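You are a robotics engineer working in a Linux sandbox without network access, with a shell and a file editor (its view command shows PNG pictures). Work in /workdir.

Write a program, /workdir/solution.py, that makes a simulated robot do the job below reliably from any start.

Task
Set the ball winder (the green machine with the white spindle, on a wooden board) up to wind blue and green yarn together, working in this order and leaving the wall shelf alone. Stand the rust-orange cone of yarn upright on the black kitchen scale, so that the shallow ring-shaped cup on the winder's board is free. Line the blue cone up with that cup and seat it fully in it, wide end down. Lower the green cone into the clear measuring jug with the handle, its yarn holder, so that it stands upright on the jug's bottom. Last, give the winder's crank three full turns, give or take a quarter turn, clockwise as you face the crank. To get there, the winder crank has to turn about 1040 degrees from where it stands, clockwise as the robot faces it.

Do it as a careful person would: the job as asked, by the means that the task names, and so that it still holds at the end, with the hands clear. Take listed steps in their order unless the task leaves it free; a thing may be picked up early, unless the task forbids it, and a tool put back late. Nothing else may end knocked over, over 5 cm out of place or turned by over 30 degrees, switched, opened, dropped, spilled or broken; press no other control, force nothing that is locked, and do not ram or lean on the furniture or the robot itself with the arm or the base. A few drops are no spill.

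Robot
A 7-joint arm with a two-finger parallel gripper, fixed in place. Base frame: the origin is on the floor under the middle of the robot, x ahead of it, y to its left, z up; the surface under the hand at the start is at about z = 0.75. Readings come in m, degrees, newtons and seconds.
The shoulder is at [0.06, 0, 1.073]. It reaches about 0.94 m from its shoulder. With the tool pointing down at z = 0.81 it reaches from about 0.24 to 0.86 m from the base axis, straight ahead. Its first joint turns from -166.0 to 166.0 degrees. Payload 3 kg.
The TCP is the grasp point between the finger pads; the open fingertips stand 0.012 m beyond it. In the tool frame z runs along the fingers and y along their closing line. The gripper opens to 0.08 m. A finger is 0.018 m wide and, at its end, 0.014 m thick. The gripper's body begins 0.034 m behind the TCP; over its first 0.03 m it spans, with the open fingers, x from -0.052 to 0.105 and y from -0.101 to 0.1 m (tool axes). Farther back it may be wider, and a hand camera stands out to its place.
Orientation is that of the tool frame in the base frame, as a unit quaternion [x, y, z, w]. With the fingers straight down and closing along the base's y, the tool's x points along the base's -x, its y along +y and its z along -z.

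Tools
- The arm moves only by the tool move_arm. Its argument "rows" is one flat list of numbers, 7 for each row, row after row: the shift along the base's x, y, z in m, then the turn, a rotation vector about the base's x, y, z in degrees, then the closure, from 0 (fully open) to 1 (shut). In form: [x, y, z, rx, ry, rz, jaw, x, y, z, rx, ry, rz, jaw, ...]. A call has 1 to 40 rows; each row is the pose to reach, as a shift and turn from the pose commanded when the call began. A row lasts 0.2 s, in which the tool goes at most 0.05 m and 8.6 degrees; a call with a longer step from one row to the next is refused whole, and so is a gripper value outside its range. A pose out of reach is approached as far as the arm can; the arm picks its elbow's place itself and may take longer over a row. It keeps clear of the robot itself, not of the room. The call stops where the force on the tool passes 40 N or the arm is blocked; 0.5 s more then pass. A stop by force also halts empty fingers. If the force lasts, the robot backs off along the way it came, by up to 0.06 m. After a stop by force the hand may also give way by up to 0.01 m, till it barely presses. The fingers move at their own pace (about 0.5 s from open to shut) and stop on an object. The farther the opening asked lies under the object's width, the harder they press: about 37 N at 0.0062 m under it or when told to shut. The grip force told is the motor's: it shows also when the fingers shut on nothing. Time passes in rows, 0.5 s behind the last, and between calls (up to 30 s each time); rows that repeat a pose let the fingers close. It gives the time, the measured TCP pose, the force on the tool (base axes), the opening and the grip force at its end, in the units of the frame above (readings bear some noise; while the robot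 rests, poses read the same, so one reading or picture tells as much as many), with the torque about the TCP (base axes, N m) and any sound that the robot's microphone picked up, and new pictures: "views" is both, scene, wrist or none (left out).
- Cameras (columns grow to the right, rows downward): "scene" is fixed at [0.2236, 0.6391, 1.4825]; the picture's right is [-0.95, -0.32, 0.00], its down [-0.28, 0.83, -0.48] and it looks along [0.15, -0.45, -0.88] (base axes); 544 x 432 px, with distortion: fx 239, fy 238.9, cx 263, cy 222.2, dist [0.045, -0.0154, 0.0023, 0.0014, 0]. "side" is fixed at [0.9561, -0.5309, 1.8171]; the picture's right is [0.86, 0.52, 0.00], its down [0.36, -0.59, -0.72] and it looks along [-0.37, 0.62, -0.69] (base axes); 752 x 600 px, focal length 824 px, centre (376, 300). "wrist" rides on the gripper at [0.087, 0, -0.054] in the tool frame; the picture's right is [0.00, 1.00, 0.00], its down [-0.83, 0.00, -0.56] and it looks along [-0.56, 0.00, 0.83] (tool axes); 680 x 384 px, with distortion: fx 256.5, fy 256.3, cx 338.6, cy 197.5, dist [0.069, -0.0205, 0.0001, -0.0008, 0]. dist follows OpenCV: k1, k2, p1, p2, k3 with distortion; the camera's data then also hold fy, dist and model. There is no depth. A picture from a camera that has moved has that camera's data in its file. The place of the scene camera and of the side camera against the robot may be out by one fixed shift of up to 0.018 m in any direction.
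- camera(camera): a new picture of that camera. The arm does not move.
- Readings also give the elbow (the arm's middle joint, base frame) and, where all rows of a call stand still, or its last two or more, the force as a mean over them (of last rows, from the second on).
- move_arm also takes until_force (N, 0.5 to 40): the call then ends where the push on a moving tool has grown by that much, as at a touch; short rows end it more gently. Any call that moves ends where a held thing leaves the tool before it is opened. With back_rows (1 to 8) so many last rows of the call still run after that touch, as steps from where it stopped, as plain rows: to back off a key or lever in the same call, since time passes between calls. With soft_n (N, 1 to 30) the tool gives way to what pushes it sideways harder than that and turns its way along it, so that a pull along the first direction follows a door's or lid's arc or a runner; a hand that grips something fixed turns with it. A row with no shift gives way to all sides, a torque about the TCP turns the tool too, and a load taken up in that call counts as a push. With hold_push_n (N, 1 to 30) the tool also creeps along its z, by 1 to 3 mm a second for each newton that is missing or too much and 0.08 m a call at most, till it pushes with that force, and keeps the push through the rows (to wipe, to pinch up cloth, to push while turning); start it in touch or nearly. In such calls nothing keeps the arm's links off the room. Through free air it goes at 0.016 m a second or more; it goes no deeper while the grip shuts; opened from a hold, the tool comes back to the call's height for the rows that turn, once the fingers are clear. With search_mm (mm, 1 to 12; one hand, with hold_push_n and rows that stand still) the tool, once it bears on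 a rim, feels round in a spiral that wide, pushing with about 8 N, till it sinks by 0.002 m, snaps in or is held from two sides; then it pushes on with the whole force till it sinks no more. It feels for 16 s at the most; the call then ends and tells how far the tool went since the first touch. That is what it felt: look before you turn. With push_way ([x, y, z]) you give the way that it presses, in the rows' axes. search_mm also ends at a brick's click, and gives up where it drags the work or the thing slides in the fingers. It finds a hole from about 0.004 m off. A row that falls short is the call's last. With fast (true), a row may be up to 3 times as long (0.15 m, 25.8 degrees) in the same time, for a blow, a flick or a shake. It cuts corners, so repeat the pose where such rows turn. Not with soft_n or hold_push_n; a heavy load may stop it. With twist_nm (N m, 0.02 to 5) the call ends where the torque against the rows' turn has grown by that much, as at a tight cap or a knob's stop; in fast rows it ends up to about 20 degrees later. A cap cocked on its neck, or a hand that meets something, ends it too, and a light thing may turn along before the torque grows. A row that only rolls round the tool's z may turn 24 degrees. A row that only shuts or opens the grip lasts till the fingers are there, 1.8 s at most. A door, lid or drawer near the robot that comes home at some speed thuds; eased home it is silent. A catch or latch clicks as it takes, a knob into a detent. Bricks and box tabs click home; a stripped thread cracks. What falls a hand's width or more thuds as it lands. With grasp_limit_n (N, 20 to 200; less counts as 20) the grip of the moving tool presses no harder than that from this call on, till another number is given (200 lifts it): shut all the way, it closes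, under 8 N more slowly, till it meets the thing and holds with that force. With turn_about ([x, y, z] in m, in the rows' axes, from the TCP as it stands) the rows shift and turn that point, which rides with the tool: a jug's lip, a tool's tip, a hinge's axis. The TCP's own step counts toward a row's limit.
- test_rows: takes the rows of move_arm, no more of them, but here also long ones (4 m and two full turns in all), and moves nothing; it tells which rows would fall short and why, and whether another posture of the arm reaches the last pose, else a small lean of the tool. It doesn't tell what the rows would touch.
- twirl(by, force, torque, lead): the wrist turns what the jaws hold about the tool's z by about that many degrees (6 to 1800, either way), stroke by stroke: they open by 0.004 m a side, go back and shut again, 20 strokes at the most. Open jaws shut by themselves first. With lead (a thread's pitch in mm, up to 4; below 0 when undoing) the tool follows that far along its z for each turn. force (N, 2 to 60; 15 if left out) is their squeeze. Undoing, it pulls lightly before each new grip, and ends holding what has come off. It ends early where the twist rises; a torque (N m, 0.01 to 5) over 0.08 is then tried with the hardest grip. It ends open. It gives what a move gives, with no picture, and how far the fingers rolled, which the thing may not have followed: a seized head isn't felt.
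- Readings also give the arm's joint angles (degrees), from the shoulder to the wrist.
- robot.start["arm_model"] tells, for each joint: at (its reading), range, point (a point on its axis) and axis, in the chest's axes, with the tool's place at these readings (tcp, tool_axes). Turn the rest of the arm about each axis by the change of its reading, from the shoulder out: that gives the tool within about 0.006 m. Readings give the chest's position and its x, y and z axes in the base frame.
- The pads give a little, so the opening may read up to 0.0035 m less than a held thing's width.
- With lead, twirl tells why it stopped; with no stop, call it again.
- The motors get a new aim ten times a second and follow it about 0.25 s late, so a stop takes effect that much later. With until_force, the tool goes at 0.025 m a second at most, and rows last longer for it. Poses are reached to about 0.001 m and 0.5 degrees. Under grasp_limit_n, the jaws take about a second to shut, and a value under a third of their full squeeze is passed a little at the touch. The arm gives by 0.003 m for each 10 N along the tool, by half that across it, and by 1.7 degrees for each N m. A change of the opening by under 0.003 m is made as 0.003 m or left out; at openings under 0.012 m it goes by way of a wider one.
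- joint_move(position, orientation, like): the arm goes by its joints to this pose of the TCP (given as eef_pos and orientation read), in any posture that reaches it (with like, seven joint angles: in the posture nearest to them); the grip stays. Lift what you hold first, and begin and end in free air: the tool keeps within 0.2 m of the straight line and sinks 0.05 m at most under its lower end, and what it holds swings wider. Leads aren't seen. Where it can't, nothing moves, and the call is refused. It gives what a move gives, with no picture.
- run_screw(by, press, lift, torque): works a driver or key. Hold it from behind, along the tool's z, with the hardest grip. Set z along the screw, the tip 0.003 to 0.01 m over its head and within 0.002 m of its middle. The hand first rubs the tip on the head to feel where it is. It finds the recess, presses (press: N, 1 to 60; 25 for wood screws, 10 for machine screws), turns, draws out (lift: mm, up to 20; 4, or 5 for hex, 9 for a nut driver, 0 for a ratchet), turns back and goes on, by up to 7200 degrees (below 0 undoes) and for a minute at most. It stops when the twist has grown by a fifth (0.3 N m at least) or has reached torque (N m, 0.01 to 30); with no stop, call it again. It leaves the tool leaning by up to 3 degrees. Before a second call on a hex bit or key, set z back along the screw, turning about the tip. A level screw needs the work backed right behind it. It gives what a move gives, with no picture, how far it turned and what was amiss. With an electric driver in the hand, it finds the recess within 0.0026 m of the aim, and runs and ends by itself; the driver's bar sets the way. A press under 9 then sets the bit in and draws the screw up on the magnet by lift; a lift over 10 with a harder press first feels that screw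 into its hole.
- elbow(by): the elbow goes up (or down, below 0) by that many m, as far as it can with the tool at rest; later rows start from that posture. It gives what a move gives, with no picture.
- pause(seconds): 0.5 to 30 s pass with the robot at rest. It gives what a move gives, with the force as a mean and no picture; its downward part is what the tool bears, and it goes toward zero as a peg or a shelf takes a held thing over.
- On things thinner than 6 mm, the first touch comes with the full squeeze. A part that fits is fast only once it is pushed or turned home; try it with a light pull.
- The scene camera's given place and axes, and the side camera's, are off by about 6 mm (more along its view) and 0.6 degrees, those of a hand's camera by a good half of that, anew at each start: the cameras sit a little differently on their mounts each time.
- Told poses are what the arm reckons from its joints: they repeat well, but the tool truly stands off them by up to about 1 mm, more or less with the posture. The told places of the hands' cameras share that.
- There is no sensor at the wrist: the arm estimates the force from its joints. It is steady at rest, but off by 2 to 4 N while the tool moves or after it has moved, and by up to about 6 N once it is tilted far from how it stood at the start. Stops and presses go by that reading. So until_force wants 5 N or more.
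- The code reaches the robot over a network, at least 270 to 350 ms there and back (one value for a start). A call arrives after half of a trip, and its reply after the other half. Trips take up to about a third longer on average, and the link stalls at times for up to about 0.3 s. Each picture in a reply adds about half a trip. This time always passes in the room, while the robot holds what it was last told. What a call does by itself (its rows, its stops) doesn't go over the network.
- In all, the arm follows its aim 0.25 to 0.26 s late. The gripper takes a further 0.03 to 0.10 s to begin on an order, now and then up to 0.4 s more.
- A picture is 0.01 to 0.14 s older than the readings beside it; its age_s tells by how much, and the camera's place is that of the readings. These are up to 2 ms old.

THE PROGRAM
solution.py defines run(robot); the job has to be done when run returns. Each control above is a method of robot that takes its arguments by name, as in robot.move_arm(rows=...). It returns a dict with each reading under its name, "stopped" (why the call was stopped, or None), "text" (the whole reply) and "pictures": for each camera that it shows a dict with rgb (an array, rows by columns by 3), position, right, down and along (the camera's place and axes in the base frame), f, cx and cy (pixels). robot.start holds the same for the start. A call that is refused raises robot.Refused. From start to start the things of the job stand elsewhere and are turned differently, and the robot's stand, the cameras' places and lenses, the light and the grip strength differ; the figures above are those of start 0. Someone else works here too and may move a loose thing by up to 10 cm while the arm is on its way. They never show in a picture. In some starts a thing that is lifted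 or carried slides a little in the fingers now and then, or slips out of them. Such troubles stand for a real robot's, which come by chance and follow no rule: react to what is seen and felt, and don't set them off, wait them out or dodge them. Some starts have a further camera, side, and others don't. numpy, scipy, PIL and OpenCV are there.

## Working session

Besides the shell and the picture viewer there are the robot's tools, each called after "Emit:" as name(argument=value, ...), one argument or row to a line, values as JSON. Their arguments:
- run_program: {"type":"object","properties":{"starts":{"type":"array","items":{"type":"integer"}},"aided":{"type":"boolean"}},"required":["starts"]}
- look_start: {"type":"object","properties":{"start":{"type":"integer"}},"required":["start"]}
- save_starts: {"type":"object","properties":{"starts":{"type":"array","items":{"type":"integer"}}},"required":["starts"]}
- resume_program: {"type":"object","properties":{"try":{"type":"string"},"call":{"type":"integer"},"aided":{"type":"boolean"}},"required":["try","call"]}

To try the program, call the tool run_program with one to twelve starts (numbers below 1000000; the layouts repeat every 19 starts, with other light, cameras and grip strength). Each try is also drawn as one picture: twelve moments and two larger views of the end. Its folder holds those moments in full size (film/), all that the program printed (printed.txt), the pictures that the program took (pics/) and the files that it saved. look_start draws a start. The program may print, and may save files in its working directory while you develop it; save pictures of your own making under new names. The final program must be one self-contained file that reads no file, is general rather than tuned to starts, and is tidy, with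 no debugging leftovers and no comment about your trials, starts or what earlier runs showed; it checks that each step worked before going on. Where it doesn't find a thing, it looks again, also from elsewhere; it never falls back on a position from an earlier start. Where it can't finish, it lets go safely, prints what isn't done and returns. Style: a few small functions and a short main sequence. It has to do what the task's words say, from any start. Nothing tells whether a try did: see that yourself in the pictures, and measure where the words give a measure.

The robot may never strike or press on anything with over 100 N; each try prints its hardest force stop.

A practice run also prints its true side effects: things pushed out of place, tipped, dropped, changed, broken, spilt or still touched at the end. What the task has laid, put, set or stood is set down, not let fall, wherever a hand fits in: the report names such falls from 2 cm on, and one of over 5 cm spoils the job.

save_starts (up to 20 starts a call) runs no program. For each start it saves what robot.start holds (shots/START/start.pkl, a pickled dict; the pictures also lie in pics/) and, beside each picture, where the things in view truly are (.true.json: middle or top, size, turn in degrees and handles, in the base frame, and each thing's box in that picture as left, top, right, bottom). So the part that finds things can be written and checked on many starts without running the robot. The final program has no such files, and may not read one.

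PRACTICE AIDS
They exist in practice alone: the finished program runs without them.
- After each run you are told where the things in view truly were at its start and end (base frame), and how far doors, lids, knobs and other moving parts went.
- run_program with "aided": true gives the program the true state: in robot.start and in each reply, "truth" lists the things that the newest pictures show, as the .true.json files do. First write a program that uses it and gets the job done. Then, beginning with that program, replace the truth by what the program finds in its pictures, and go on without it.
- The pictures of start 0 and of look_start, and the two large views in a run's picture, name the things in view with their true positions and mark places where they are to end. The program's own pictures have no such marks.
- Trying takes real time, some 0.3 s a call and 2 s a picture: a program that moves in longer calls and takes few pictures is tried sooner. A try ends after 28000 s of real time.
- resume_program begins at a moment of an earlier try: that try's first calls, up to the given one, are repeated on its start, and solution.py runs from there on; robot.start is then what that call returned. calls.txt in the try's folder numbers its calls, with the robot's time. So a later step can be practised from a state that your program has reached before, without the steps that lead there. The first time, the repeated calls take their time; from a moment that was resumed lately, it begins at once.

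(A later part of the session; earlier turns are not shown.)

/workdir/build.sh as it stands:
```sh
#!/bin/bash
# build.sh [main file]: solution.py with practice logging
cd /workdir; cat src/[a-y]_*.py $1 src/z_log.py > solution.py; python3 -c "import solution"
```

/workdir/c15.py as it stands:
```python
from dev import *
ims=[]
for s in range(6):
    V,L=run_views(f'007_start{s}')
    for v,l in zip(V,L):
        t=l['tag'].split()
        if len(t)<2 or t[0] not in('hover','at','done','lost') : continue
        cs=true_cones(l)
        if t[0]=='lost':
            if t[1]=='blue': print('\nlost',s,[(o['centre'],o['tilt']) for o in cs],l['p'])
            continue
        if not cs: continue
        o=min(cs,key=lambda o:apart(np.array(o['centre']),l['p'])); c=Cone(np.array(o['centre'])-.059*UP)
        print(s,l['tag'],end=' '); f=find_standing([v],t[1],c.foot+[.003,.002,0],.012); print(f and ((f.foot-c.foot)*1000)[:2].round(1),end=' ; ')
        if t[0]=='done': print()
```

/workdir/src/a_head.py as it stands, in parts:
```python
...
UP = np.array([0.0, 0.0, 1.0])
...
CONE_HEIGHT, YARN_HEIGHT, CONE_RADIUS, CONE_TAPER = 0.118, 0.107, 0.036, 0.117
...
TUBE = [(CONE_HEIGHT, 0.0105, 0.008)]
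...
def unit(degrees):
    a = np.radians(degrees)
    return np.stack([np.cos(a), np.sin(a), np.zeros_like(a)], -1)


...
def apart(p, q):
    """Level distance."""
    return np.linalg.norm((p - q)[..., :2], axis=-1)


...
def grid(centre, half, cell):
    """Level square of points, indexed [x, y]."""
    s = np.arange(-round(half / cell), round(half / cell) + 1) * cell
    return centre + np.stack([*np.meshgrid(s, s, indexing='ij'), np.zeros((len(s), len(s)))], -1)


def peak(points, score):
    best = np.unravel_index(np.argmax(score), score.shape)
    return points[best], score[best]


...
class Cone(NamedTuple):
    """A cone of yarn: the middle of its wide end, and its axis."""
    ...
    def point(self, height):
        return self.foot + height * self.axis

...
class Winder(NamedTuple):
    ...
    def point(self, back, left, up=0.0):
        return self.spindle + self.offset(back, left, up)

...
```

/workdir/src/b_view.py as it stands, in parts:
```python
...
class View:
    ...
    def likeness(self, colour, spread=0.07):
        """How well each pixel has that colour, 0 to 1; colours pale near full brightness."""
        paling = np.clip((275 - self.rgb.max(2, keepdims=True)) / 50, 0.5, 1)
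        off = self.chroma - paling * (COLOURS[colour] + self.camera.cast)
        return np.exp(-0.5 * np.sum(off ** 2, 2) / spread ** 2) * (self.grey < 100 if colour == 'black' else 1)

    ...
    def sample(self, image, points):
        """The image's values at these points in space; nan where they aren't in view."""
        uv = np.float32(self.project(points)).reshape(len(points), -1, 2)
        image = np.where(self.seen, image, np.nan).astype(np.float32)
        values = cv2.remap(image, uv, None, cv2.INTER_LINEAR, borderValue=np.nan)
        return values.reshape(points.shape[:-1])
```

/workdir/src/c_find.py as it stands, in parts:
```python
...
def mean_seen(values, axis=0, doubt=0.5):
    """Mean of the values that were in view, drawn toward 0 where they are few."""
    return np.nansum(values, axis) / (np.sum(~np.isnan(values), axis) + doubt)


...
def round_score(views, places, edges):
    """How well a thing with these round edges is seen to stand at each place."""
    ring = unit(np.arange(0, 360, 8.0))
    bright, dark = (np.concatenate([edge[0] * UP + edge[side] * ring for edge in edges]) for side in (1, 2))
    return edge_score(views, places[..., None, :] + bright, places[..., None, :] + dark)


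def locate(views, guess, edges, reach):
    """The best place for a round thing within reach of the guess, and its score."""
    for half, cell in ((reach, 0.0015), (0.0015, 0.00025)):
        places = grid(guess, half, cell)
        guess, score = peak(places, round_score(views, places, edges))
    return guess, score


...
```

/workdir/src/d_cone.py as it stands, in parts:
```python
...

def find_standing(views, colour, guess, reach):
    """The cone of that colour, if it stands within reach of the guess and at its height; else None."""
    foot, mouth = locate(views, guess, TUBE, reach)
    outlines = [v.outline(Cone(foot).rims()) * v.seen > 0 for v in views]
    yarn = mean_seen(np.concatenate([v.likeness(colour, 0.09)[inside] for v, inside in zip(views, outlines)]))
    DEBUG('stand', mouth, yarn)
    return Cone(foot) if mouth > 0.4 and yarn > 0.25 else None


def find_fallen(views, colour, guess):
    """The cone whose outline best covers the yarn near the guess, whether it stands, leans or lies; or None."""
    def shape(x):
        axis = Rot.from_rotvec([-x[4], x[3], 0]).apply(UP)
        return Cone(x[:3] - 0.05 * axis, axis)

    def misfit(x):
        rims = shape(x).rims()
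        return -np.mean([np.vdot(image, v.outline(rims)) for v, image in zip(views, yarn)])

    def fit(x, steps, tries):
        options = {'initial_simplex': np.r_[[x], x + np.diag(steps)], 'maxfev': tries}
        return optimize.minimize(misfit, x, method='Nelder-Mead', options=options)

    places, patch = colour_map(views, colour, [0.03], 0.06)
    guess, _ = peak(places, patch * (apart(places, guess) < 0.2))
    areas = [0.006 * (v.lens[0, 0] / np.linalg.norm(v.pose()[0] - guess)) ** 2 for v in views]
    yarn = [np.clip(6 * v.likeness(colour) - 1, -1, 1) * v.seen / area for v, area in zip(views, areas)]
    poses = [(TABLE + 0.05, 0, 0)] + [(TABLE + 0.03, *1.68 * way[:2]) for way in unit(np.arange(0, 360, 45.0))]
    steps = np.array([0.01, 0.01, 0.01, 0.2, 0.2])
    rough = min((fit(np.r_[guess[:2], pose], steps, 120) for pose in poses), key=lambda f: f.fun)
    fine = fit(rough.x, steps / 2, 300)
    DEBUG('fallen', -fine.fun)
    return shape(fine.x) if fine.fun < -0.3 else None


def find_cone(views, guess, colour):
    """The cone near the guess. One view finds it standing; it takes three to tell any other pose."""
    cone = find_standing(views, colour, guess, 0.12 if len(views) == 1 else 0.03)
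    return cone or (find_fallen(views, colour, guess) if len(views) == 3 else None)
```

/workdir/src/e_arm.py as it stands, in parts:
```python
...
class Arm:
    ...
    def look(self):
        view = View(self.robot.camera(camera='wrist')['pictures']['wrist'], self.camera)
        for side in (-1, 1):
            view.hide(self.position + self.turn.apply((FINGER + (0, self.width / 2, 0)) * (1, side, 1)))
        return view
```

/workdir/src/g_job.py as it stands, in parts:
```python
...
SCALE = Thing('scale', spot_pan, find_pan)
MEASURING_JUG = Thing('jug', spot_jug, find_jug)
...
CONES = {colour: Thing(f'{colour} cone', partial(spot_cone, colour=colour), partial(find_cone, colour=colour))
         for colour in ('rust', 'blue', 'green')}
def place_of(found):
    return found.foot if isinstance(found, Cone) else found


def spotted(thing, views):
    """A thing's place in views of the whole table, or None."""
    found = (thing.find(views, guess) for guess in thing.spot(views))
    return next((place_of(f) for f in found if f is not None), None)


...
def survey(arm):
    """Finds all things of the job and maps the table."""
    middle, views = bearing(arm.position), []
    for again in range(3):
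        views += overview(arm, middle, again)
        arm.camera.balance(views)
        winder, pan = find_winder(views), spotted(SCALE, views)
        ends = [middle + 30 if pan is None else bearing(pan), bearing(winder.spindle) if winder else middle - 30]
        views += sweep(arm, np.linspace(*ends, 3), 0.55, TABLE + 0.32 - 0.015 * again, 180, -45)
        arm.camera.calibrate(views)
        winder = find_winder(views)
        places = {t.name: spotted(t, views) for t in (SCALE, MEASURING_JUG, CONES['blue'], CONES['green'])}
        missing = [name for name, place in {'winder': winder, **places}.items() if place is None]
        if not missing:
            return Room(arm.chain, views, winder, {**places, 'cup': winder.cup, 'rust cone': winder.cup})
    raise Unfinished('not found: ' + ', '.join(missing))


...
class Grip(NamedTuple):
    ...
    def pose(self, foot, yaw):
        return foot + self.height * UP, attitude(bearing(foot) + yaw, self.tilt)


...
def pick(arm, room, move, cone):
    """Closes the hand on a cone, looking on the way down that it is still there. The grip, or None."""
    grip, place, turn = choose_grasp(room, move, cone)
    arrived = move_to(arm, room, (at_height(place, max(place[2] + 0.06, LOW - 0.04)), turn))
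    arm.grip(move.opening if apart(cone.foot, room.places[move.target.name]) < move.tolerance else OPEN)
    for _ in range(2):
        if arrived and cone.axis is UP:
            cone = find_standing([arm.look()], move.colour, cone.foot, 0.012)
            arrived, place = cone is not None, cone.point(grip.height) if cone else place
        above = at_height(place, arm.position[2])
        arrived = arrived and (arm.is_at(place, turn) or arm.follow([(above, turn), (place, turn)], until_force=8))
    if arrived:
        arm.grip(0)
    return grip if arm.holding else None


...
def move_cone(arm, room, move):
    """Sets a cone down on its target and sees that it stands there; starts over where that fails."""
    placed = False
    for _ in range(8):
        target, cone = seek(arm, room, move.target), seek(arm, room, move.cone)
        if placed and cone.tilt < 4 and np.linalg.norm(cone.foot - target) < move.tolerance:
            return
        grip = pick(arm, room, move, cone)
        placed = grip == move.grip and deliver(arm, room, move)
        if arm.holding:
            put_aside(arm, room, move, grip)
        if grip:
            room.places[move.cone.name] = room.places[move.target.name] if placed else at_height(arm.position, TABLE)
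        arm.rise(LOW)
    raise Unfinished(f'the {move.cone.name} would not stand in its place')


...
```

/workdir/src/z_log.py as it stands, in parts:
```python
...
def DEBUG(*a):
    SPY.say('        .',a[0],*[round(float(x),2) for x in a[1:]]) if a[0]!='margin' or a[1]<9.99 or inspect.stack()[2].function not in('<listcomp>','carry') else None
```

```bash
cd /workdir; grep -v "^      c" runs/011_start10/log.txt | cut -c1-230 | sed -n 22,75p
```

```text
        . jug 0.15 0.03 0.06
        . stand 0.93 0.57
        . stand 0.9 0.69
        . margin 88.27 1.0
18 t38 move_ 14 move_to/look_down/seek [0.665, 0.263, 1.011] r0.66 tw180 ti-34 w 0.0801 F [1.2, -1.1, -3.4] q [-3, 15, 25, 124, -24, 9, -161]  
19 PIC 8 look_down seek move_cone
        . pan 0.86
        . margin 20.33 3.0
20 t43 move_ 16 move_to/look_down/seek [0.844, -0.266, 0.95] r0.83 tw180 ti-34 w 0.0801 F [0.4, -0.2, -1.4] q [-28, 46, 12, 81, -17, 20, -170]  
21 PIC 9 look_down seek move_cone
        . stand 0.83 0.62
        . margin 17.04 31.0
22 t46 move_ 3 move_to/pick/move_cone [0.886, -0.279, 0.918] r0.87 tw190 ti-33 w 0.0801 F [0.7, 0.5, -2.8] q [-32, 61, 20, 61, -16, 28, -186]  
23 PIC 10 pick move_cone
        . stand 0.83 0.65
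24 t50 move_ 4 pick/move_cone [0.885, -0.279, 0.858] r0.87 tw190 ti-33 w 0.0801 F [-0.7, -0.3, -2.3] q [-31, 67, 19, 59, -17, 24, -186]  
25 PIC 11 pick move_cone
        . stand 0.72 0.65
26 t53 move_ 4 grip/pick/move_cone [0.885, -0.278, 0.858] r0.87 tw190 ti-33 w 0.0535 F [0.9, 1.5, -4.4] q [-31, 67, 19, 59, -17, 24, -186]  
27 t55 move_ 38 carry/deliver/move_cone [0.854, -0.25, 0.905] r0.83 tw189 ti-33 w 0.0 F [1.3, 0.6, -2.9] q [-31, 52, 17, 78, -15, 19, -183] stopped in row 5: the held thing left the tool; the commanded pose is now the me 
28 t57 move_ 2 rise/move_cone [0.853, -0.25, 0.94] r0.83 tw189 ti-33 w 0.0 F [1.5, -0.5, -2.7] q [-32, 49, 18, 79, -15, 22, -183]  
29 t59 move_ 4 grip/look_down/seek [0.853, -0.25, 0.94] r0.83 tw189 ti-33 w 0.0801 F [1.6, -0.5, -2.6] q [-32, 49, 18, 79, -15, 22, -183]  
        . margin 86.06 1.0
30 t63 move_ 11 travel/move_to/look_down [0.633, -0.18, 1.04] r0.60 tw189 ti-33 w 0.0801 F [1.9, 0.3, -3.5] q [-75, 2, 59, 134, 13, 12, -201]  
31 t65 joint 0 swing/travel/move_to [0.66, 0.031, 1.04] r0.60 tw185 ti-33 w 0.0801 F [2.4, -1.5, -1.7] q [-34, 2, 37, 135, 6, 11, -190]  
32 t68 joint 0 swing/travel/move_to [0.611, 0.238, 1.04] r0.60 tw180 ti-34 w 0.0801 F [0.8, 1.0, -0.8] q [-1, 1, 24, 136, -3, 9, -177]  
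33 t70 move_ 5 travel/move_to/look_down [0.668, 0.262, 1.009] r0.66 tw180 ti-34 w 0.0801 F [2.2, -0.5, -1.0] q [4, 15, 18, 124, -17, 9, -167]  
34 PIC 12 look_down seek move_cone
        . pan 0.86
        . margin 30.94 2.0
35 t74 move_ 15 move_to/look_down/seek [0.814, -0.237, 0.98] r0.79 tw180 ti-34 w 0.0801 F [1.3, 0.2, -3.4] q [-22, 36, 5, 94, -7, 17, -175]  
36 PIC 13 look_down seek move_cone
        . stand 0.83 0.62
        . margin 2.08 31.0
37 t78 move_ 9 travel/move_to/pick [0.633, -0.18, 1.04] r0.60 tw180 ti-34 w 0.0801 F [0.7, 0.8, -3.6] q [-30, 1, 12, 136, -1, 9, -179]  
38 t81 joint 0 swing/travel/move_to [0.626, -0.198, 1.04] r0.60 tw140 ti-33 w 0.0801 F [-0.2, 0.5, -1.8] q [-25, 3, 8, 127, -44, 33, -104]  
39 t84 move_ 12 travel/move_to/pick [0.879, -0.287, 0.902] r0.87 tw140 ti-33 w 0.0801 F [-0.5, 1.2, -2.2] q [-20, 66, 9, 48, -41, 48, -116]  
40 PIC 14 pick move_cone
        . stand 0.82 0.57
41 t89 move_ 4 pick/move_cone [0.877, -0.278, 0.848] r0.86 tw140 ti-33 w 0.0801 F [-1.2, -0.8, -1.4] q [-20, 69, 7, 49, -42, 43, -113] stopped in row 4: the force on the tool changed by as much as was asked; the com 
42 t94 move_ 4 rise/move_cone [0.877, -0.279, 0.94] r0.86 tw140 ti-33 w 0.0801 F [-0.8, 0.2, -3.4] q [-20, 60, 9, 52, -40, 48, -116]  
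        . margin 86.06 1.0
43 t97 move_ 12 travel/move_to/look_down [0.628, -0.194, 1.04] r0.60 tw140 ti-33 w 0.0801 F [-0.3, -1.3, -1.9] q [-20, 3, 4, 127, -44, 33, -103]  
44 t100 joint 0 swing/travel/move_to [0.611, 0.238, 1.041] r0.60 tw180 ti-34 w 0.0801 F [0.3, 0.3, -2.2] q [22, 1, 1, 136, 0, 9, -180]  
45 t102 move_ 5 travel/move_to/look_down [0.668, 0.262, 1.009] r0.66 tw180 ti-34 w 0.0801 F [3.3, -0.6, -2.0] q [22, 14, 2, 124, -1, 8, -180]  
46 PIC 15 look_down seek move_cone
        . pan 0.87
        . margin 23.09 3.0
47 t107 move_ 16 move_to/look_down/seek [0.84, -0.274, 0.951] r0.83 tw180 ti-34 w 0.0801 F [2.2, 1.7, -3.0] q [-13, 45, -8, 82, 12, 20, -188]  
48 PIC 16 look_down seek move_cone
        . stand 0.83 0.53
        . margin 2.08 31.0
49 t110 move_ 7 move_to/pick/move_cone [0.878, -0.284, 0.902] r0.87 tw140 ti-33 w 0.0801 F [-0.7, -1.4, -1.2] q [1, 68, -34, 52, 8, 41, -133]  
50 PIC 17 pick move_cone
```

```bash
cd /workdir; python3 - <<'E'
s=open('src/d_cone.py').read()
a=s.index('def find_standing'); b=s.index('def find_fallen')
s=s[:a]+'''def find_standing(views, colour, guess, reach):
    """The cone within reach of the guess and on its level, by the mouth of its tube and the yarn round it; or None."""
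    places = grid(guess, reach, 0.0015)
    shoulder = places[..., None, :] + YARN_HEIGHT * UP + 0.019 * unit(np.arange(0, 360, 30.0))
    yarn = mean_seen(np.concatenate([v.sample(v.likeness(colour, 0.1), shoulder) for v in views], -1), -1)
    guess, score = peak(places, round_score(views, places, TUBE) * yarn)
    foot, mouth = locate(views, guess, TUBE, 0.0015)
    DEBUG('stand', mouth, score / mouth)
    return Cone(foot) if mouth > 0.4 and score > 0.2 * mouth else None


'''+s[b:]
a=s.index('def find_cone')
s=s[:a]+'''def find_cone(views, guess, colour):
    """The cone near the guess, or None. It takes two views to tell its height, and three for a fallen one."""
    cone = find_standing(views[:1], colour, guess, 0.12) if len(views) > 1 else None
    if cone:
        ray = views[0].pose()[0] - cone.point(CONE_HEIGHT)
        feet = cone.foot + np.outer(np.arange(-0.025, 0.03, 0.0005), ray / ray[2])
        foot, score = peak(feet, ndimage.gaussian_filter(round_score(views, feet, TUBE), 3))
        DEBUG('height', foot[2] * 1000, score)
        if score > 0.6:
            return Cone(foot)
    return find_fallen(views, colour, guess) if len(views) == 3 else None

'''
open('src/d_cone.py','w').write(s)
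s=open('src/g_job.py').read()
s=s.replace('''def spotted(thing, views):
    """A thing's place in views of the whole table, or None."""
    found = (thing.find(views, guess) for guess in thing.spot(views))
    return next((place_of(f) for f in found if f is not None), None)
''','''def spotted(thing, views, find=None):
    """A thing's place in views of the whole table, or None."""
    found = ((find or thing.find)(views, guess) for guess in thing.spot(views))
    return next((place_of(f) for f in found if f is not None), None)
''')
s=s.replace('''        places = {t.name: spotted(t, views) for t in (SCALE, MEASURING_JUG, CONES['blue'], CONES['green'])}
''','''        places = {thing.name: spotted(thing, views) for thing in (SCALE, MEASURING_JUG)}
        for colour in ('blue', 'green'):
            places[f'{colour} cone'] = spotted(CONES[colour], views, partial(find_standing, colour=colour, reach=0.03))
''')
s=s.replace("find_standing([arm.look()], move.colour, cone.foot, 0.012)","find_standing([arm.look()], cone.foot, move.colour, 0.012)")
s=s.replace("if placed and cone.tilt < 4 and np.linalg.norm(cone.foot - target) < move.tolerance:","if placed and cone.tilt < 4 and apart(cone.foot, target) < move.tolerance and cone.foot[2] < target[2] + 0.004:")
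open('src/g_job.py','w').write(s)
s=open('src/d_cone.py').read()
s=s.replace("(views, colour, guess, reach)","(views, guess, colour, reach)").replace("(views[:1], colour, guess, 0.12)","(views[:1], guess, colour, 0.12)").replace("find_fallen(views, colour, guess)","find_fallen(views, guess, colour)")
open('src/d_cone.py','w').write(s)
E
sed -i 's/find_standing(\[v\],t\[1\],c.foot+\[.003,.002,0\],.012)/find_standing([v],c.foot+[.003,.002,0],t[1],.012)/' c15.py; python3 c15.py | grep -o "stand [0-9.]* [0-9.na]*" | sort -k3 | awk '{printf "%s/%s ",$2,$3}'; ./build.sh
```

```text
0.74/0.52 0.7/0.54 0.74/0.63 0.81/0.64 0.55/0.67 0.25/0.68 0.78/0.68 0.51/0.7 0.76/0.7 0.8/0.7 0.83/0.71 0.83/0.77 0.83/0.79 0.83/0.82 0.83/0.82 0.83/0.83 0.83/0.83 0.72/0.84 0.83/0.84 0.83/0.85 0.83/0.85 0.83/0.85 0.77/0.86 0.83/0.86 0.83/0.87 0.83/0.87 0.83/0.87 0.83/0.87 0.83/0.87 0.83/0.87 0.77/0.88 0.78/0.88 0.83/0.88 0.83/0.88 0.83/0.88 0.83/0.88 0.83/0.88 0.83/0.89 0.83/0.89 0.83/0.9 0.79/0.91 0.82/0.91 0.83/0.91 0.83/0.91 0.77/0.92 0.83/0.92 0.83/0.92 0.83/0.93 0.83/0.94 0.83/0.94 0.83/0.95 0.83/0.95 0.0/nan 
```

Emit:
run_program(
  starts=[10],
  aided=true,
)

```text
start 10: the program ran to its end; ended at 470 s after 197 calls; force stops 0; side effects: none; picture: runs/012_start10/film.png
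truly, at the start (base frame, m): cone of yarn middle [0.885, -0.28, 0.825], turned -90.0 degrees; kitchen scale pan top [0.708, 0.28, 0.768], turned -90.0 degrees; cone of yarn middle [0.347, -0.055, 0.809], turned 167.0 degrees; cone cup of the ball winder top [0.885, -0.28, 0.766], turned -90.0 degrees; cone of yarn middle [0.376, 0.044, 0.809], turned 91.0 degrees; dye jug top [0.358, 0.262, 0.754], turned -99.0 degrees; winder crank middle [0.626, -0.299, 0.83], turned to 40.0 degrees (shut 0.0, open 360.0); measuring jug middle [0.356, 0.248, 0.822], turned -99.0 degrees; kitchen scale tare button middle [0.604, 0.225, 0.769], slid to -0.0 (shut 0.0, open 0.002); index card middle [0.615, 0.07, 0.75], turned -90.0 degrees; counter key middle [0.6, -0.168, 0.807], slid to -0.0 (shut 0.0, open 0.005); kitchen scale middle [0.69, 0.28, 0.759], turned -90.0 degrees; number wheel middle [0.596, -0.146, 0.777], turned to -0.0 degrees (shut 0.0, open 360.0); ink pad middle [0.76, 0.08, 0.758], turned -90.0 degrees; row counter middle [0.6, -0.15, 0.775], turned -90.0 degrees; sponge middle [0.37, 0.39, 0.766]
truly, at the end (base frame, m): cone of yarn middle [0.71, 0.283, 0.827], turned -58.0 degrees; kitchen scale pan top [0.708, 0.28, 0.768], turned -90.0 degrees; cone of yarn middle [0.883, -0.279, 0.825], turned 18.0 degrees; cone cup of the ball winder top [0.885, -0.28, 0.766], turned -90.0 degrees; cone of yarn middle [0.358, 0.261, 0.813], turned 164.0 degrees; dye jug top [0.358, 0.262, 0.754], turned -99.0 degrees; winder crank middle [0.626, -0.285, 0.837], turned to 1090.6 degrees (shut 0.0, open 360.0); winder spindle middle [0.735, -0.28, 0.838], turned to 5453.0 degrees (shut 0.0, open 360.0); counter key middle [0.6, -0.168, 0.807], slid to -0.0 (shut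 0.0, open 0.005); number wheel middle [0.596, -0.146, 0.777], turned to -0.0 degrees (shut 0.0, open 360.0); row counter middle [0.6, -0.15, 0.775], turned -90.0 degrees; lap loom middle [0.76, -0.51, 0.767], turned -90.0 degrees; yellow weft row middle [0.772, -0.51, 0.781], slid to 0.06 (shut 0.0, open 0.09); stirring stick middle [0.815, -0.153, 1.235], turned -90.0 degrees; weaving comb middle [0.76, -0.14, 0.755], turned -90.0 degrees; tape measure middle [0.89, -0.3, 1.263], turned -90.0 degrees
truly, parts that move: winder crank turns from 0 (shut) to 360 (open) degrees: 40 at the start, 40 to 1090.6 on the way, 1090.6 at the end; kitchen scale tare button slides from 0 (shut) to 2 (open) mm: -0 at the start, -0 to -0 on the way, -0 at the end; counter key slides from 0 (shut) to 5 (open) mm: -0 at the start, -0 to -0 on the way, -0 at the end; number wheel turns from 0 (shut) to 360 (open) degrees: -0 at the start, -0 to -0 on the way, -0 at the end; winder spindle turns from 0 (shut) to 360 (open) degrees: 200 at the start, 200 to 5453 on the way, 5453 at the end; button box lid turns from 0 (shut) to 100 (open) degrees: -0 at the start, -0 to -0 on the way, -0 at the end; yellow weft row slides from 0 (shut) to 90 (open) mm: 60 at the start, 60 to 60 on the way, 60 at the end; carder feed roller turns from 0 (shut) to 360 (open) degrees: 0 at the start, 0 to 0 on the way, 0 at the end
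done: rust cone onto the scale
done: blue cone into the cup
done: green cone into the jug
done: three turns of the crank
calls 197 pics 53 clock 469.2 cpu 22
```

```bash
cd /workdir; cat > lg.sh <<'E'
#!/bin/bash
# lg.sh dir from to : compact log
grep -v "^      c" runs/$1/log.txt | sed -E 's/ q \[[^]]*\]//; s/stopped in row ([0-9]+): the/STOP\1/; s/\/(move_cone|seek|turn_crank)//; s/ (seek|move_cone)//g; s/^ +\. /. /; s/move_ //; s/, /,/g' | cut -c1-135 | awk '/^\./{printf " %s",$0; next}{printf "\n%s",$0}' | awk -v a=$2 -v b=$3 '{n=$1+0; if(n>0)k=n; if(k>=a&&k<=b)print}'
E
chmod +x lg.sh; ./lg.sh 012_start10 24 200 | grep -v "look_down\|swing" | grep -v " wind " 
```

```text
24 t49 5 move_to/pick [0.886,-0.279,0.915] r0.87 tw190 ti-33 w 0.0801 F [0.3,-1.8,-0.9]  
25 PIC 11 pick . stand 0.83 0.86
26 t53 4 pick [0.884,-0.278,0.856] r0.87 tw190 ti-33 w 0.0801 F [1.6,0.5,-2.2]  
27 PIC 12 pick . stand 0.72 0.84
28 t55 4 grip/pick [0.884,-0.278,0.857] r0.87 tw190 ti-33 w 0.0538 F [2.3,1.1,-2.0]  
29 t64 38 carry/deliver [0.7,0.263,0.881] r0.69 tw180 ti-33 w 0.0529 F [0.2,-0.8,-3.6]  
30 t66 2 carry/deliver [0.706,0.279,0.883] r0.70 tw180 ti-33 w 0.0529 F [1.8,0.8,-2.7]  
31 PIC 13 deliver . pan 0.44
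32 t69 3 set_down/deliver [0.708,0.283,0.863] r0.71 tw180 ti-33 w 0.0529 F [1.9,-1.5,-2.4] STOP2 force on the tool changed by as much a
33 t70 4 grip/set_down/deliver [0.708,0.283,0.863] r0.71 tw180 ti-33 w 0.0798 F [1.3,-0.7,-0.8]  
34 t74 3 set_down/deliver [0.707,0.283,0.923] r0.71 tw180 ti-33 w 0.0798 F [0.2,0.0,-2.2]  
35 t76 2 rise [0.708,0.283,0.94] r0.71 tw180 ti-33 w 0.0798 F [2.3,0.1,-2.6]   . margin 87.39 1.0
48 t100 9 move_to/pick [0.348,-0.054,0.9] r0.29 tw-30 ti-33 w 0.0798 F [-1.1,0.0,-0.9]  
49 PIC 20 pick . stand 0.83 0.71
50 t105 4 pick [0.346,-0.053,0.838] r0.29 tw-30 ti-33 w 0.0798 F [-1.3,1.9,1.1]  
51 PIC 21 pick . stand 0.67 0.87
52 t107 4 grip/pick [0.346,-0.053,0.838] r0.29 tw-30 ti-33 w 0.054 F [-0.7,0.7,0.9]  
53 t116 38 carry/deliver [0.786,-0.169,0.95] r0.75 tw140 ti-33 w 0.0532 F [0.2,-0.5,-3.9]  
54 t120 12 carry/deliver [0.885,-0.279,0.889] r0.87 tw190 ti-33 w 0.0532 F [-0.1,1.4,-3.1]  
55 PIC 22 deliver . cup 0.53
56 t123 4 set_down/deliver [0.887,-0.278,0.862] r0.87 tw190 ti-33 w 0.0526 F [-0.8,1.2,-0.7] STOP3 force on the tool changed by as much
57 t125 4 grip/set_down/deliver [0.886,-0.279,0.862] r0.87 tw190 ti-33 w 0.0798 F [0.3,0.2,-1.5]  
58 t128 3 set_down/deliver [0.886,-0.279,0.922] r0.87 tw190 ti-33 w 0.0798 F [2.1,0.7,-1.5]  
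59 t130 2 rise [0.886,-0.278,0.94] r0.87 tw190 ti-33 w 0.0798 F [0.0,-0.5,-4.4]   . margin 18.8 3.0
74 t158 7 move_to/pick [0.376,0.045,0.916] r0.32 tw10 ti0 w 0.0798 F [0.4,0.0,-0.6]  
75 PIC 29 pick . stand 0.82 0.64
76 t163 4 pick [0.378,0.047,0.856] r0.32 tw10 ti-0 w 0.0798 F [0.4,0.3,0.5]  
77 PIC 30 pick . stand 0.69 0.63
78 t165 3 pick [0.383,0.05,0.856] r0.33 tw10 ti0 w 0.0798 F [-0.5,0.1,-0.7]  
79 t166 4 grip/pick [0.383,0.05,0.856] r0.33 tw10 ti0 w 0.0501 F [-0.9,-0.1,-0.9]  
80 t169 16 carry/deliver [0.401,0.082,1.006] r0.35 tw8 ti-0 w 0.0 F [-1.5,0.9,-2.3] STOP7 held thing left the tool; the commanded pose 
88 t182 6 move_to/pick [0.382,0.05,0.918] r0.33 tw20 ti-0 w 0.0801 F [-0.8,0.1,-0.2]  
89 PIC 34 pick . stand 0.83 0.66
90 t186 4 pick [0.383,0.052,0.858] r0.33 tw20 ti-0 w 0.0801 F [0.6,0.9,-0.6]  
91 PIC 35 pick . stand 0.74 0.61
92 t189 4 grip/pick [0.383,0.052,0.858] r0.33 tw20 ti-0 w 0.0496 F [-0.7,-1.0,1.0]  
93 t191 16 carry/deliver [0.406,0.095,1.021] r0.36 tw16 ti0 w 0.0 F [-0.6,-0.5,-1.1] STOP8 held thing left the tool; the commanded pose
101 t205 12 move_to/pick [0.397,0.068,0.917] r0.34 tw-40 ti-0 w 0.0801 F [-1.0,0.1,-1.1]  
102 PIC 39 pick . stand 0.75 0.71
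103 t210 4 pick [0.4,0.069,0.856] r0.35 tw-40 ti0 w 0.0801 F [-0.4,0.9,0.5]  
104 PIC 40 pick . stand 0.45 0.64
105 t212 4 grip/pick [0.4,0.068,0.856] r0.35 tw-40 ti0 w 0.0501 F [-1.8,1.3,-0.6]  
106 t218 22 carry/deliver [0.356,0.264,1.031] r0.40 tw-0 ti-0 w 0.0501 F [-0.1,-1.3,-4.3]  
107 PIC 41 deliver . jug 0.19 0.06 0.02
108 t227 7 set_down/deliver [0.359,0.263,0.861] r0.40 tw0 ti0 w 0.0501 F [-0.7,-0.7,0.1] STOP7 force on the tool changed by as much as 
109 t229 4 grip/set_down/deliver [0.358,0.263,0.861] r0.40 tw0 ti0 w 0.054 F [0.5,0.8,-0.2]  
110 t232 3 set_down/deliver [0.358,0.262,0.921] r0.40 tw0 ti0 w 0.054 F [-1.0,-0.5,-1.3]  
111 t234 2 rise [0.358,0.262,0.941] r0.40 tw0 ti0 w 0.054 F [0.1,0.4,-1.8]  
123 t257 24 move_to/wind [0.609,-0.302,0.941] r0.63 tw29 ti20 w 0.0801 F [1.1,0.4,-1.2]  
130 t277 4 grip/wind [0.608,-0.289,0.771] r0.62 tw27 ti20 w 0.0294 F [0.7,1.8,2.0]  
131 t285 6 rise/wind [0.609,-0.284,0.94] r0.62 tw27 ti20 w 0.0297 F [0.9,-0.1,-3.0]  
137 t302 24 move_to/wind [0.609,-0.287,0.94] r0.62 tw27 ti20 w 0.0801 F [0.6,0.0,-2.1]  
173 t396 4 grip/wind [0.609,-0.29,0.772] r0.62 tw28 ti20 w 0.03 F [0.4,4.3,3.5]  
174 t404 6 rise/wind [0.609,-0.291,0.938] r0.62 tw28 ti20 w 0.0305 F [-0.2,0.8,-1.0]  
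180 t421 24 move_to/wind [0.609,-0.291,0.94] r0.62 tw27 ti20 w 0.0801 F [0.6,0.3,-0.6]  
191 t454 4 grip/wind [0.61,-0.287,0.85] r0.62 tw28 ti20 w 0.0297 F [0.9,-0.2,-0.3]  
192 t458 4 rise/wind [0.609,-0.288,0.938] r0.62 tw27 ti20 w 0.0297 F [-1.8,1.8,-2.0]  
```

View /workdir/runs/012_start10/film.png

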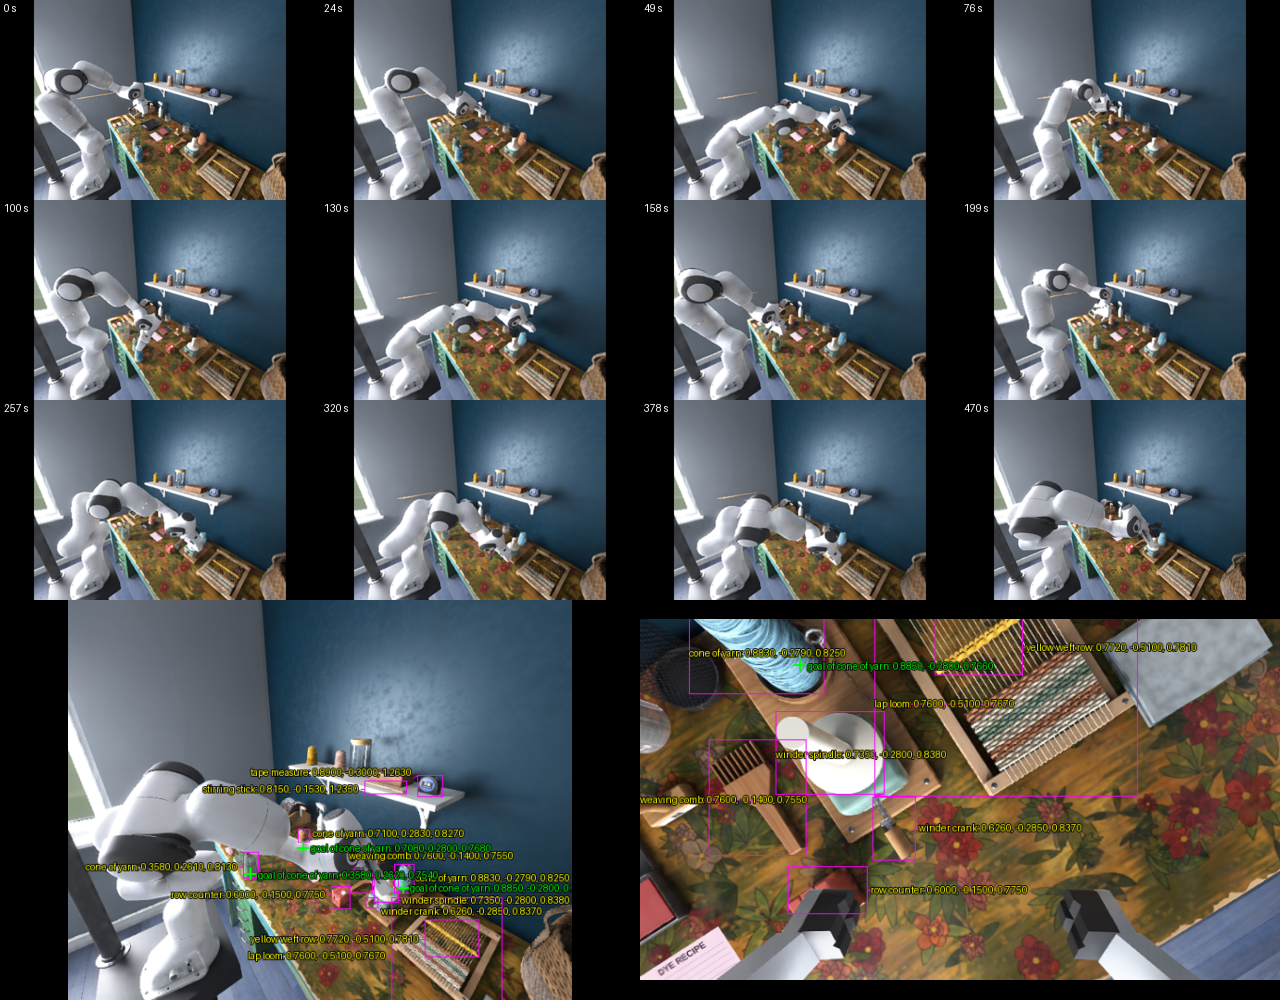

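```bash
cd /workdir; grep "height\|knob" runs/012_start10/log.txt | tr -s ' ' | tr '\n' ';'; echo; awk '/^[0-9]/{n=$1} n>=73&&n<=108' runs/012_start10/log.txt | grep -A3 "PIC.*\(pick\|deliver\)" | grep "cone \[\|PIC" | cut -c1-100; ./lg.sh 012_start10 123 130;  ./lg.sh 012_start10 169 174; grep "crank [0-9]" runs/012_start10/log.txt | uniq | tr -s ' ' | tr '\n' ';'
```

```text
 . height 763.5 0.88; . height 763.5 0.89; . height 746.5 0.88; . height 763.5 0.87; . height 746.0 0.88; . height 747.5 0.87; . height 746.5 0.88; . height 750.0 0.87; . knob 39.0 0.78 0.3; . knob 166.0 0.67 0.37; . knob 160.0 0.68 0.33; . knob 12.0 0.67 0.2;
75 PIC 29 pick move_cone
      cone [0.71  0.283 0.827] tilt 0 yaw -58.0 rel [334. 238. -89.]
      cone [ 0.883 -0.279  0.825] tilt 0 yaw 18.0 rel [ 507. -324.  -91.]
      cone [0.376 0.044 0.809] tilt 0 yaw 91.0 rel [   0.   -1. -107.]
77 PIC 30 pick move_cone
      cone [0.71  0.283 0.827] tilt 0 yaw -58.0 rel [332. 236. -29.]
      cone [ 0.883 -0.279  0.825] tilt 0 yaw 18.0 rel [ 505. -326.  -31.]
      cone [0.376 0.044 0.809] tilt 0 yaw 91.0 rel [ -2.  -3. -47.]
89 PIC 34 pick move_cone
      cone [0.71  0.283 0.827] tilt 0 yaw -58.0 rel [328. 233. -91.]
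      cone [ 0.883 -0.279  0.825] tilt 0 yaw 18.0 rel [ 501. -329.  -93.]
      cone [0.383 0.049 0.809] tilt 0 yaw 92.0 rel [   1.   -1. -109.]
91 PIC 35 pick move_cone
      cone [0.71  0.283 0.827] tilt 0 yaw -58.0 rel [327. 231. -31.]
      cone [ 0.883 -0.279  0.825] tilt 0 yaw 18.0 rel [ 500. -331.  -33.]
      cone [0.383 0.049 0.809] tilt 0 yaw 92.0 rel [  0.  -3. -49.]
102 PIC 39 pick move_cone
      cone [0.71  0.283 0.827] tilt 0 yaw -58.0 rel [313. 215. -90.]
      cone [ 0.883 -0.279  0.825] tilt 0 yaw 18.0 rel [ 486. -347.  -92.]
      cone [0.398 0.067 0.809] tilt 0 yaw 94.0 rel [   1.   -1. -108.]
104 PIC 40 pick move_cone
      cone [0.71  0.283 0.827] tilt 0 yaw -58.0 rel [310. 214. -29.]
      cone [ 0.883 -0.279  0.825] tilt 0 yaw 18.0 rel [ 483. -348.  -31.]
      cone [0.398 0.067 0.809] tilt 0 yaw 94.0 rel [ -2.  -2. -47.]
107 PIC 41 deliver move_cone
      cone [0.71  0.283 0.827] tilt 0 yaw -58.0 rel [ 354.   19. -204.]
      cone [ 0.883 -0.279  0.825] tilt 0 yaw 18.0 rel [ 527. -543. -206.]
      cone [0.355 0.262 0.984] tilt 1 yaw 164.0 rel [ -1.  -2. -47.]
123 t257 24 move_to/wind [0.609,-0.302,0.941] r0.63 tw29 ti20 w 0.0801 F [1.1,0.4,-1.2]  
124 t262 5 wind [0.608,-0.303,0.843] r0.63 tw29 ti20 w 0.0305 F [0.4,-0.2,-0.8]  
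125 t265 7 wind [0.608,-0.316,0.815] r0.63 tw30 ti20 w 0.0157 F [0.5,1.4,2.5]  
126 t267 4 wind [0.609,-0.316,0.816] r0.63 tw30 ti20 w 0.0258 F [-0.4,-0.2,-1.5]  
127 t270 7 wind [0.609,-0.31,0.787] r0.63 tw30 ti20 w 0.0157 F [4.9,-1.4,-0.2]  
128 t272 4 wind [0.608,-0.308,0.789] r0.63 tw29 ti20 w 0.0255 F [-0.7,-1.2,-2.7]  
129 t275 7 wind [0.608,-0.289,0.769] r0.62 tw27 ti20 w 0.0157 F [-0.5,-9.7,-0.2]  
130 t277 4 grip/wind [0.608,-0.289,0.771] r0.62 tw27 ti20 w 0.0294 F [0.7,1.8,2.0]  
169 t388 7 wind [0.608,-0.312,0.79] r0.63 tw30 ti20 w 0.0157 F [-1.0,-3.6,1.4]  
170 t390 4 wind [0.609,-0.31,0.792] r0.63 tw29 ti20 w 0.0255 F [0.5,1.8,-0.7]  
171 t392 7 wind [0.609,-0.292,0.77] r0.62 tw28 ti20 w 0.0157 F [0.8,-8.3,-2.9]  
172 t394 4 wind [0.609,-0.292,0.771] r0.62 tw28 ti20 w 0.0255 F [1.5,1.6,1.8] STOP1 force on the tool changed by as much as was asked; 
173 t396 4 grip/wind [0.609,-0.29,0.772] r0.62 tw28 ti20 w 0.03 F [0.4,4.3,3.5]  
174 t404 6 rise/wind [0.609,-0.291,0.938] r0.62 tw28 ti20 w 0.0305 F [-0.2,0.8,-1.0]  
 crank 40.0; crank 164.3; crank 877.6; crank 1090.6;
```

```bash
cd /workdir; grep "^[0-9]* t" runs/012_start10/log.txt | awk '{n=$1} n<124||n%8==0' | sed -E 's/^([0-9]+) t[0-9]+ (.).... [0-9]+ ([a-z_]+)[^ ]* .*(r0\.[0-9]+) tw([-0-9]+) ti([-0-9]+).* q \[([-0-9]+), ([-0-9]+), ([-0-9]+), ([-0-9]+), ([-0-9]+), ([-0-9]+).*/\1\2 \3 \4 tw\5 j2=\8 j3=\9/' | tr '\n' ';' | cut -c1-4000
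```

```text
1j swing r0.32 tw0 j2=-38 j3=0;3j swing r0.32 tw-0 j2=-38 j3=0;5j swing r0.32 tw-0 j2=-38 j3=1;7j swing r0.32 tw0 j2=-38 j3=1;9j swing r0.32 tw0 j2=-38 j3=1;11j swing r0.47 tw90 j2=-23 j3=0;12j swing r0.55 tw180 j2=-9 j3=-3;14j swing r0.55 tw180 j2=-9 j3=-2;16j swing r0.55 tw180 j2=-9 j3=-4;18m move_to r0.66 tw180 j2=15 j3=25;20m move_to r0.83 tw180 j2=46 j3=11;22m move_to r0.77 tw180 j2=34 j3=12;24m move_to r0.87 tw190 j2=61 j3=18;26m pick r0.87 tw190 j2=67 j3=18;28m grip r0.87 tw190 j2=67 j3=19;29m carry r0.69 tw180 j2=33 j3=4;30m carry r0.70 tw180 j2=35 j3=7;32m set_down r0.71 tw180 j2=37 j3=5;33m grip r0.71 tw180 j2=37 j3=5;34m set_down r0.71 tw180 j2=30 j3=13;35m rise r0.71 tw180 j2=29 j3=15;36m move_to r0.66 tw180 j2=15 j3=24;38m move_to r0.66 tw180 j2=16 j3=26;40m move_to r0.61 tw180 j2=8 j3=34;42m move_to r0.83 tw180 j2=46 j3=8;44m move_to r0.33 tw0 j2=-16 j3=-46;46m move_to r0.29 tw0 j2=-21 j3=-33;48m move_to r0.29 tw-30 j2=-12 j3=-50;50m pick r0.29 tw-30 j2=5 j3=-49;52m grip r0.29 tw-30 j2=5 j3=-49;53m carry r0.75 tw140 j2=35 j3=-24;54m carry r0.87 tw190 j2=63 j3=17;56m set_down r0.87 tw190 j2=66 j3=17;57m grip r0.87 tw190 j2=66 j3=17;58m set_down r0.87 tw190 j2=60 j3=18;59m rise r0.87 tw190 j2=58 j3=18;60m travel r0.60 tw190 j2=2 j3=61;61j swing r0.60 tw180 j2=1 j3=18;62m travel r0.83 tw180 j2=46 j3=10;64m move_to r0.83 tw180 j2=46 j3=10;66m move_to r0.78 tw180 j2=34 j3=13;68m move_to r0.44 tw0 j2=6 j3=1;70m move_to r0.36 tw0 j2=-7 j3=-14;72m move_to r0.32 tw-0 j2=-13 j3=-8;74m move_to r0.32 tw10 j2=-25 j3=-20;76m pick r0.32 tw10 j2=-10 j3=-21;78m pick r0.33 tw10 j2=-9 j3=-22;79m grip r0.33 tw10 j2=-9 j3=-22;80m carry r0.35 tw8 j2=-32 j3=-16;81m grip r0.35 tw8 j2=-32 j3=-16;82m move_to r0.44 tw-0 j2=6 j3=-2;84m move_to r0.39 tw0 j2=-1 j3=-15;86m move_to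 r0.35 tw-0 j2=-8 j3=-4;88m move_to r0.33 tw20 j2=-24 j3=-21;90m pick r0.33 tw20 j2=-10 j3=-22;92m grip r0.33 tw20 j2=-10 j3=-22;93m carry r0.36 tw16 j2=-31 j3=-16;94m grip r0.36 tw16 j2=-31 j3=-16;95m move_to r0.44 tw0 j2=6 j3=-2;97m move_to r0.40 tw-0 j2=0 j3=-14;99m move_to r0.36 tw0 j2=-7 j3=-3;101m move_to r0.34 tw-40 j2=-19 j3=-11;103m pick r0.35 tw-40 j2=-6 j3=-11;105m grip r0.35 tw-40 j2=-6 j3=-11;106m carry r0.40 tw-0 j2=-24 j3=-6;108m set_down r0.40 tw0 j2=0 j3=-6;109m grip r0.40 tw0 j2=0 j3=-6;110m set_down r0.40 tw0 j2=-10 j3=-5;111m rise r0.40 tw0 j2=-13 j3=-5;112m grip r0.40 tw0 j2=-13 j3=-5;113m move_to r0.44 tw-0 j2=7 j3=-4;115m move_to r0.44 tw0 j2=6 j3=-4;117m move_to r0.39 tw-0 j2=-1 j3=5;119m move_to r0.55 tw180 j2=-9 j3=-77;121m move_to r0.62 tw180 j2=-15 j3=-124;123m move_to r0.63 tw29 j2=-24 j3=-138;128m wind r0.63 tw29 j2=-43 j3=-148;144m wind r0.60 tw24 j2=-35 j3=-144;152m wind r0.63 tw30 j2=-42 j3=-146;160m wind r0.60 tw24 j2=-38 j3=-145;168m wind r0.63 tw30 j2=-42 j3=-142;176m move_to r0.55 tw180 j2=-21 j3=-86;184m wind r0.60 tw24 j2=-48 j3=-134;192m rise r0.62 tw27 j2=-38 j3=-117;
```

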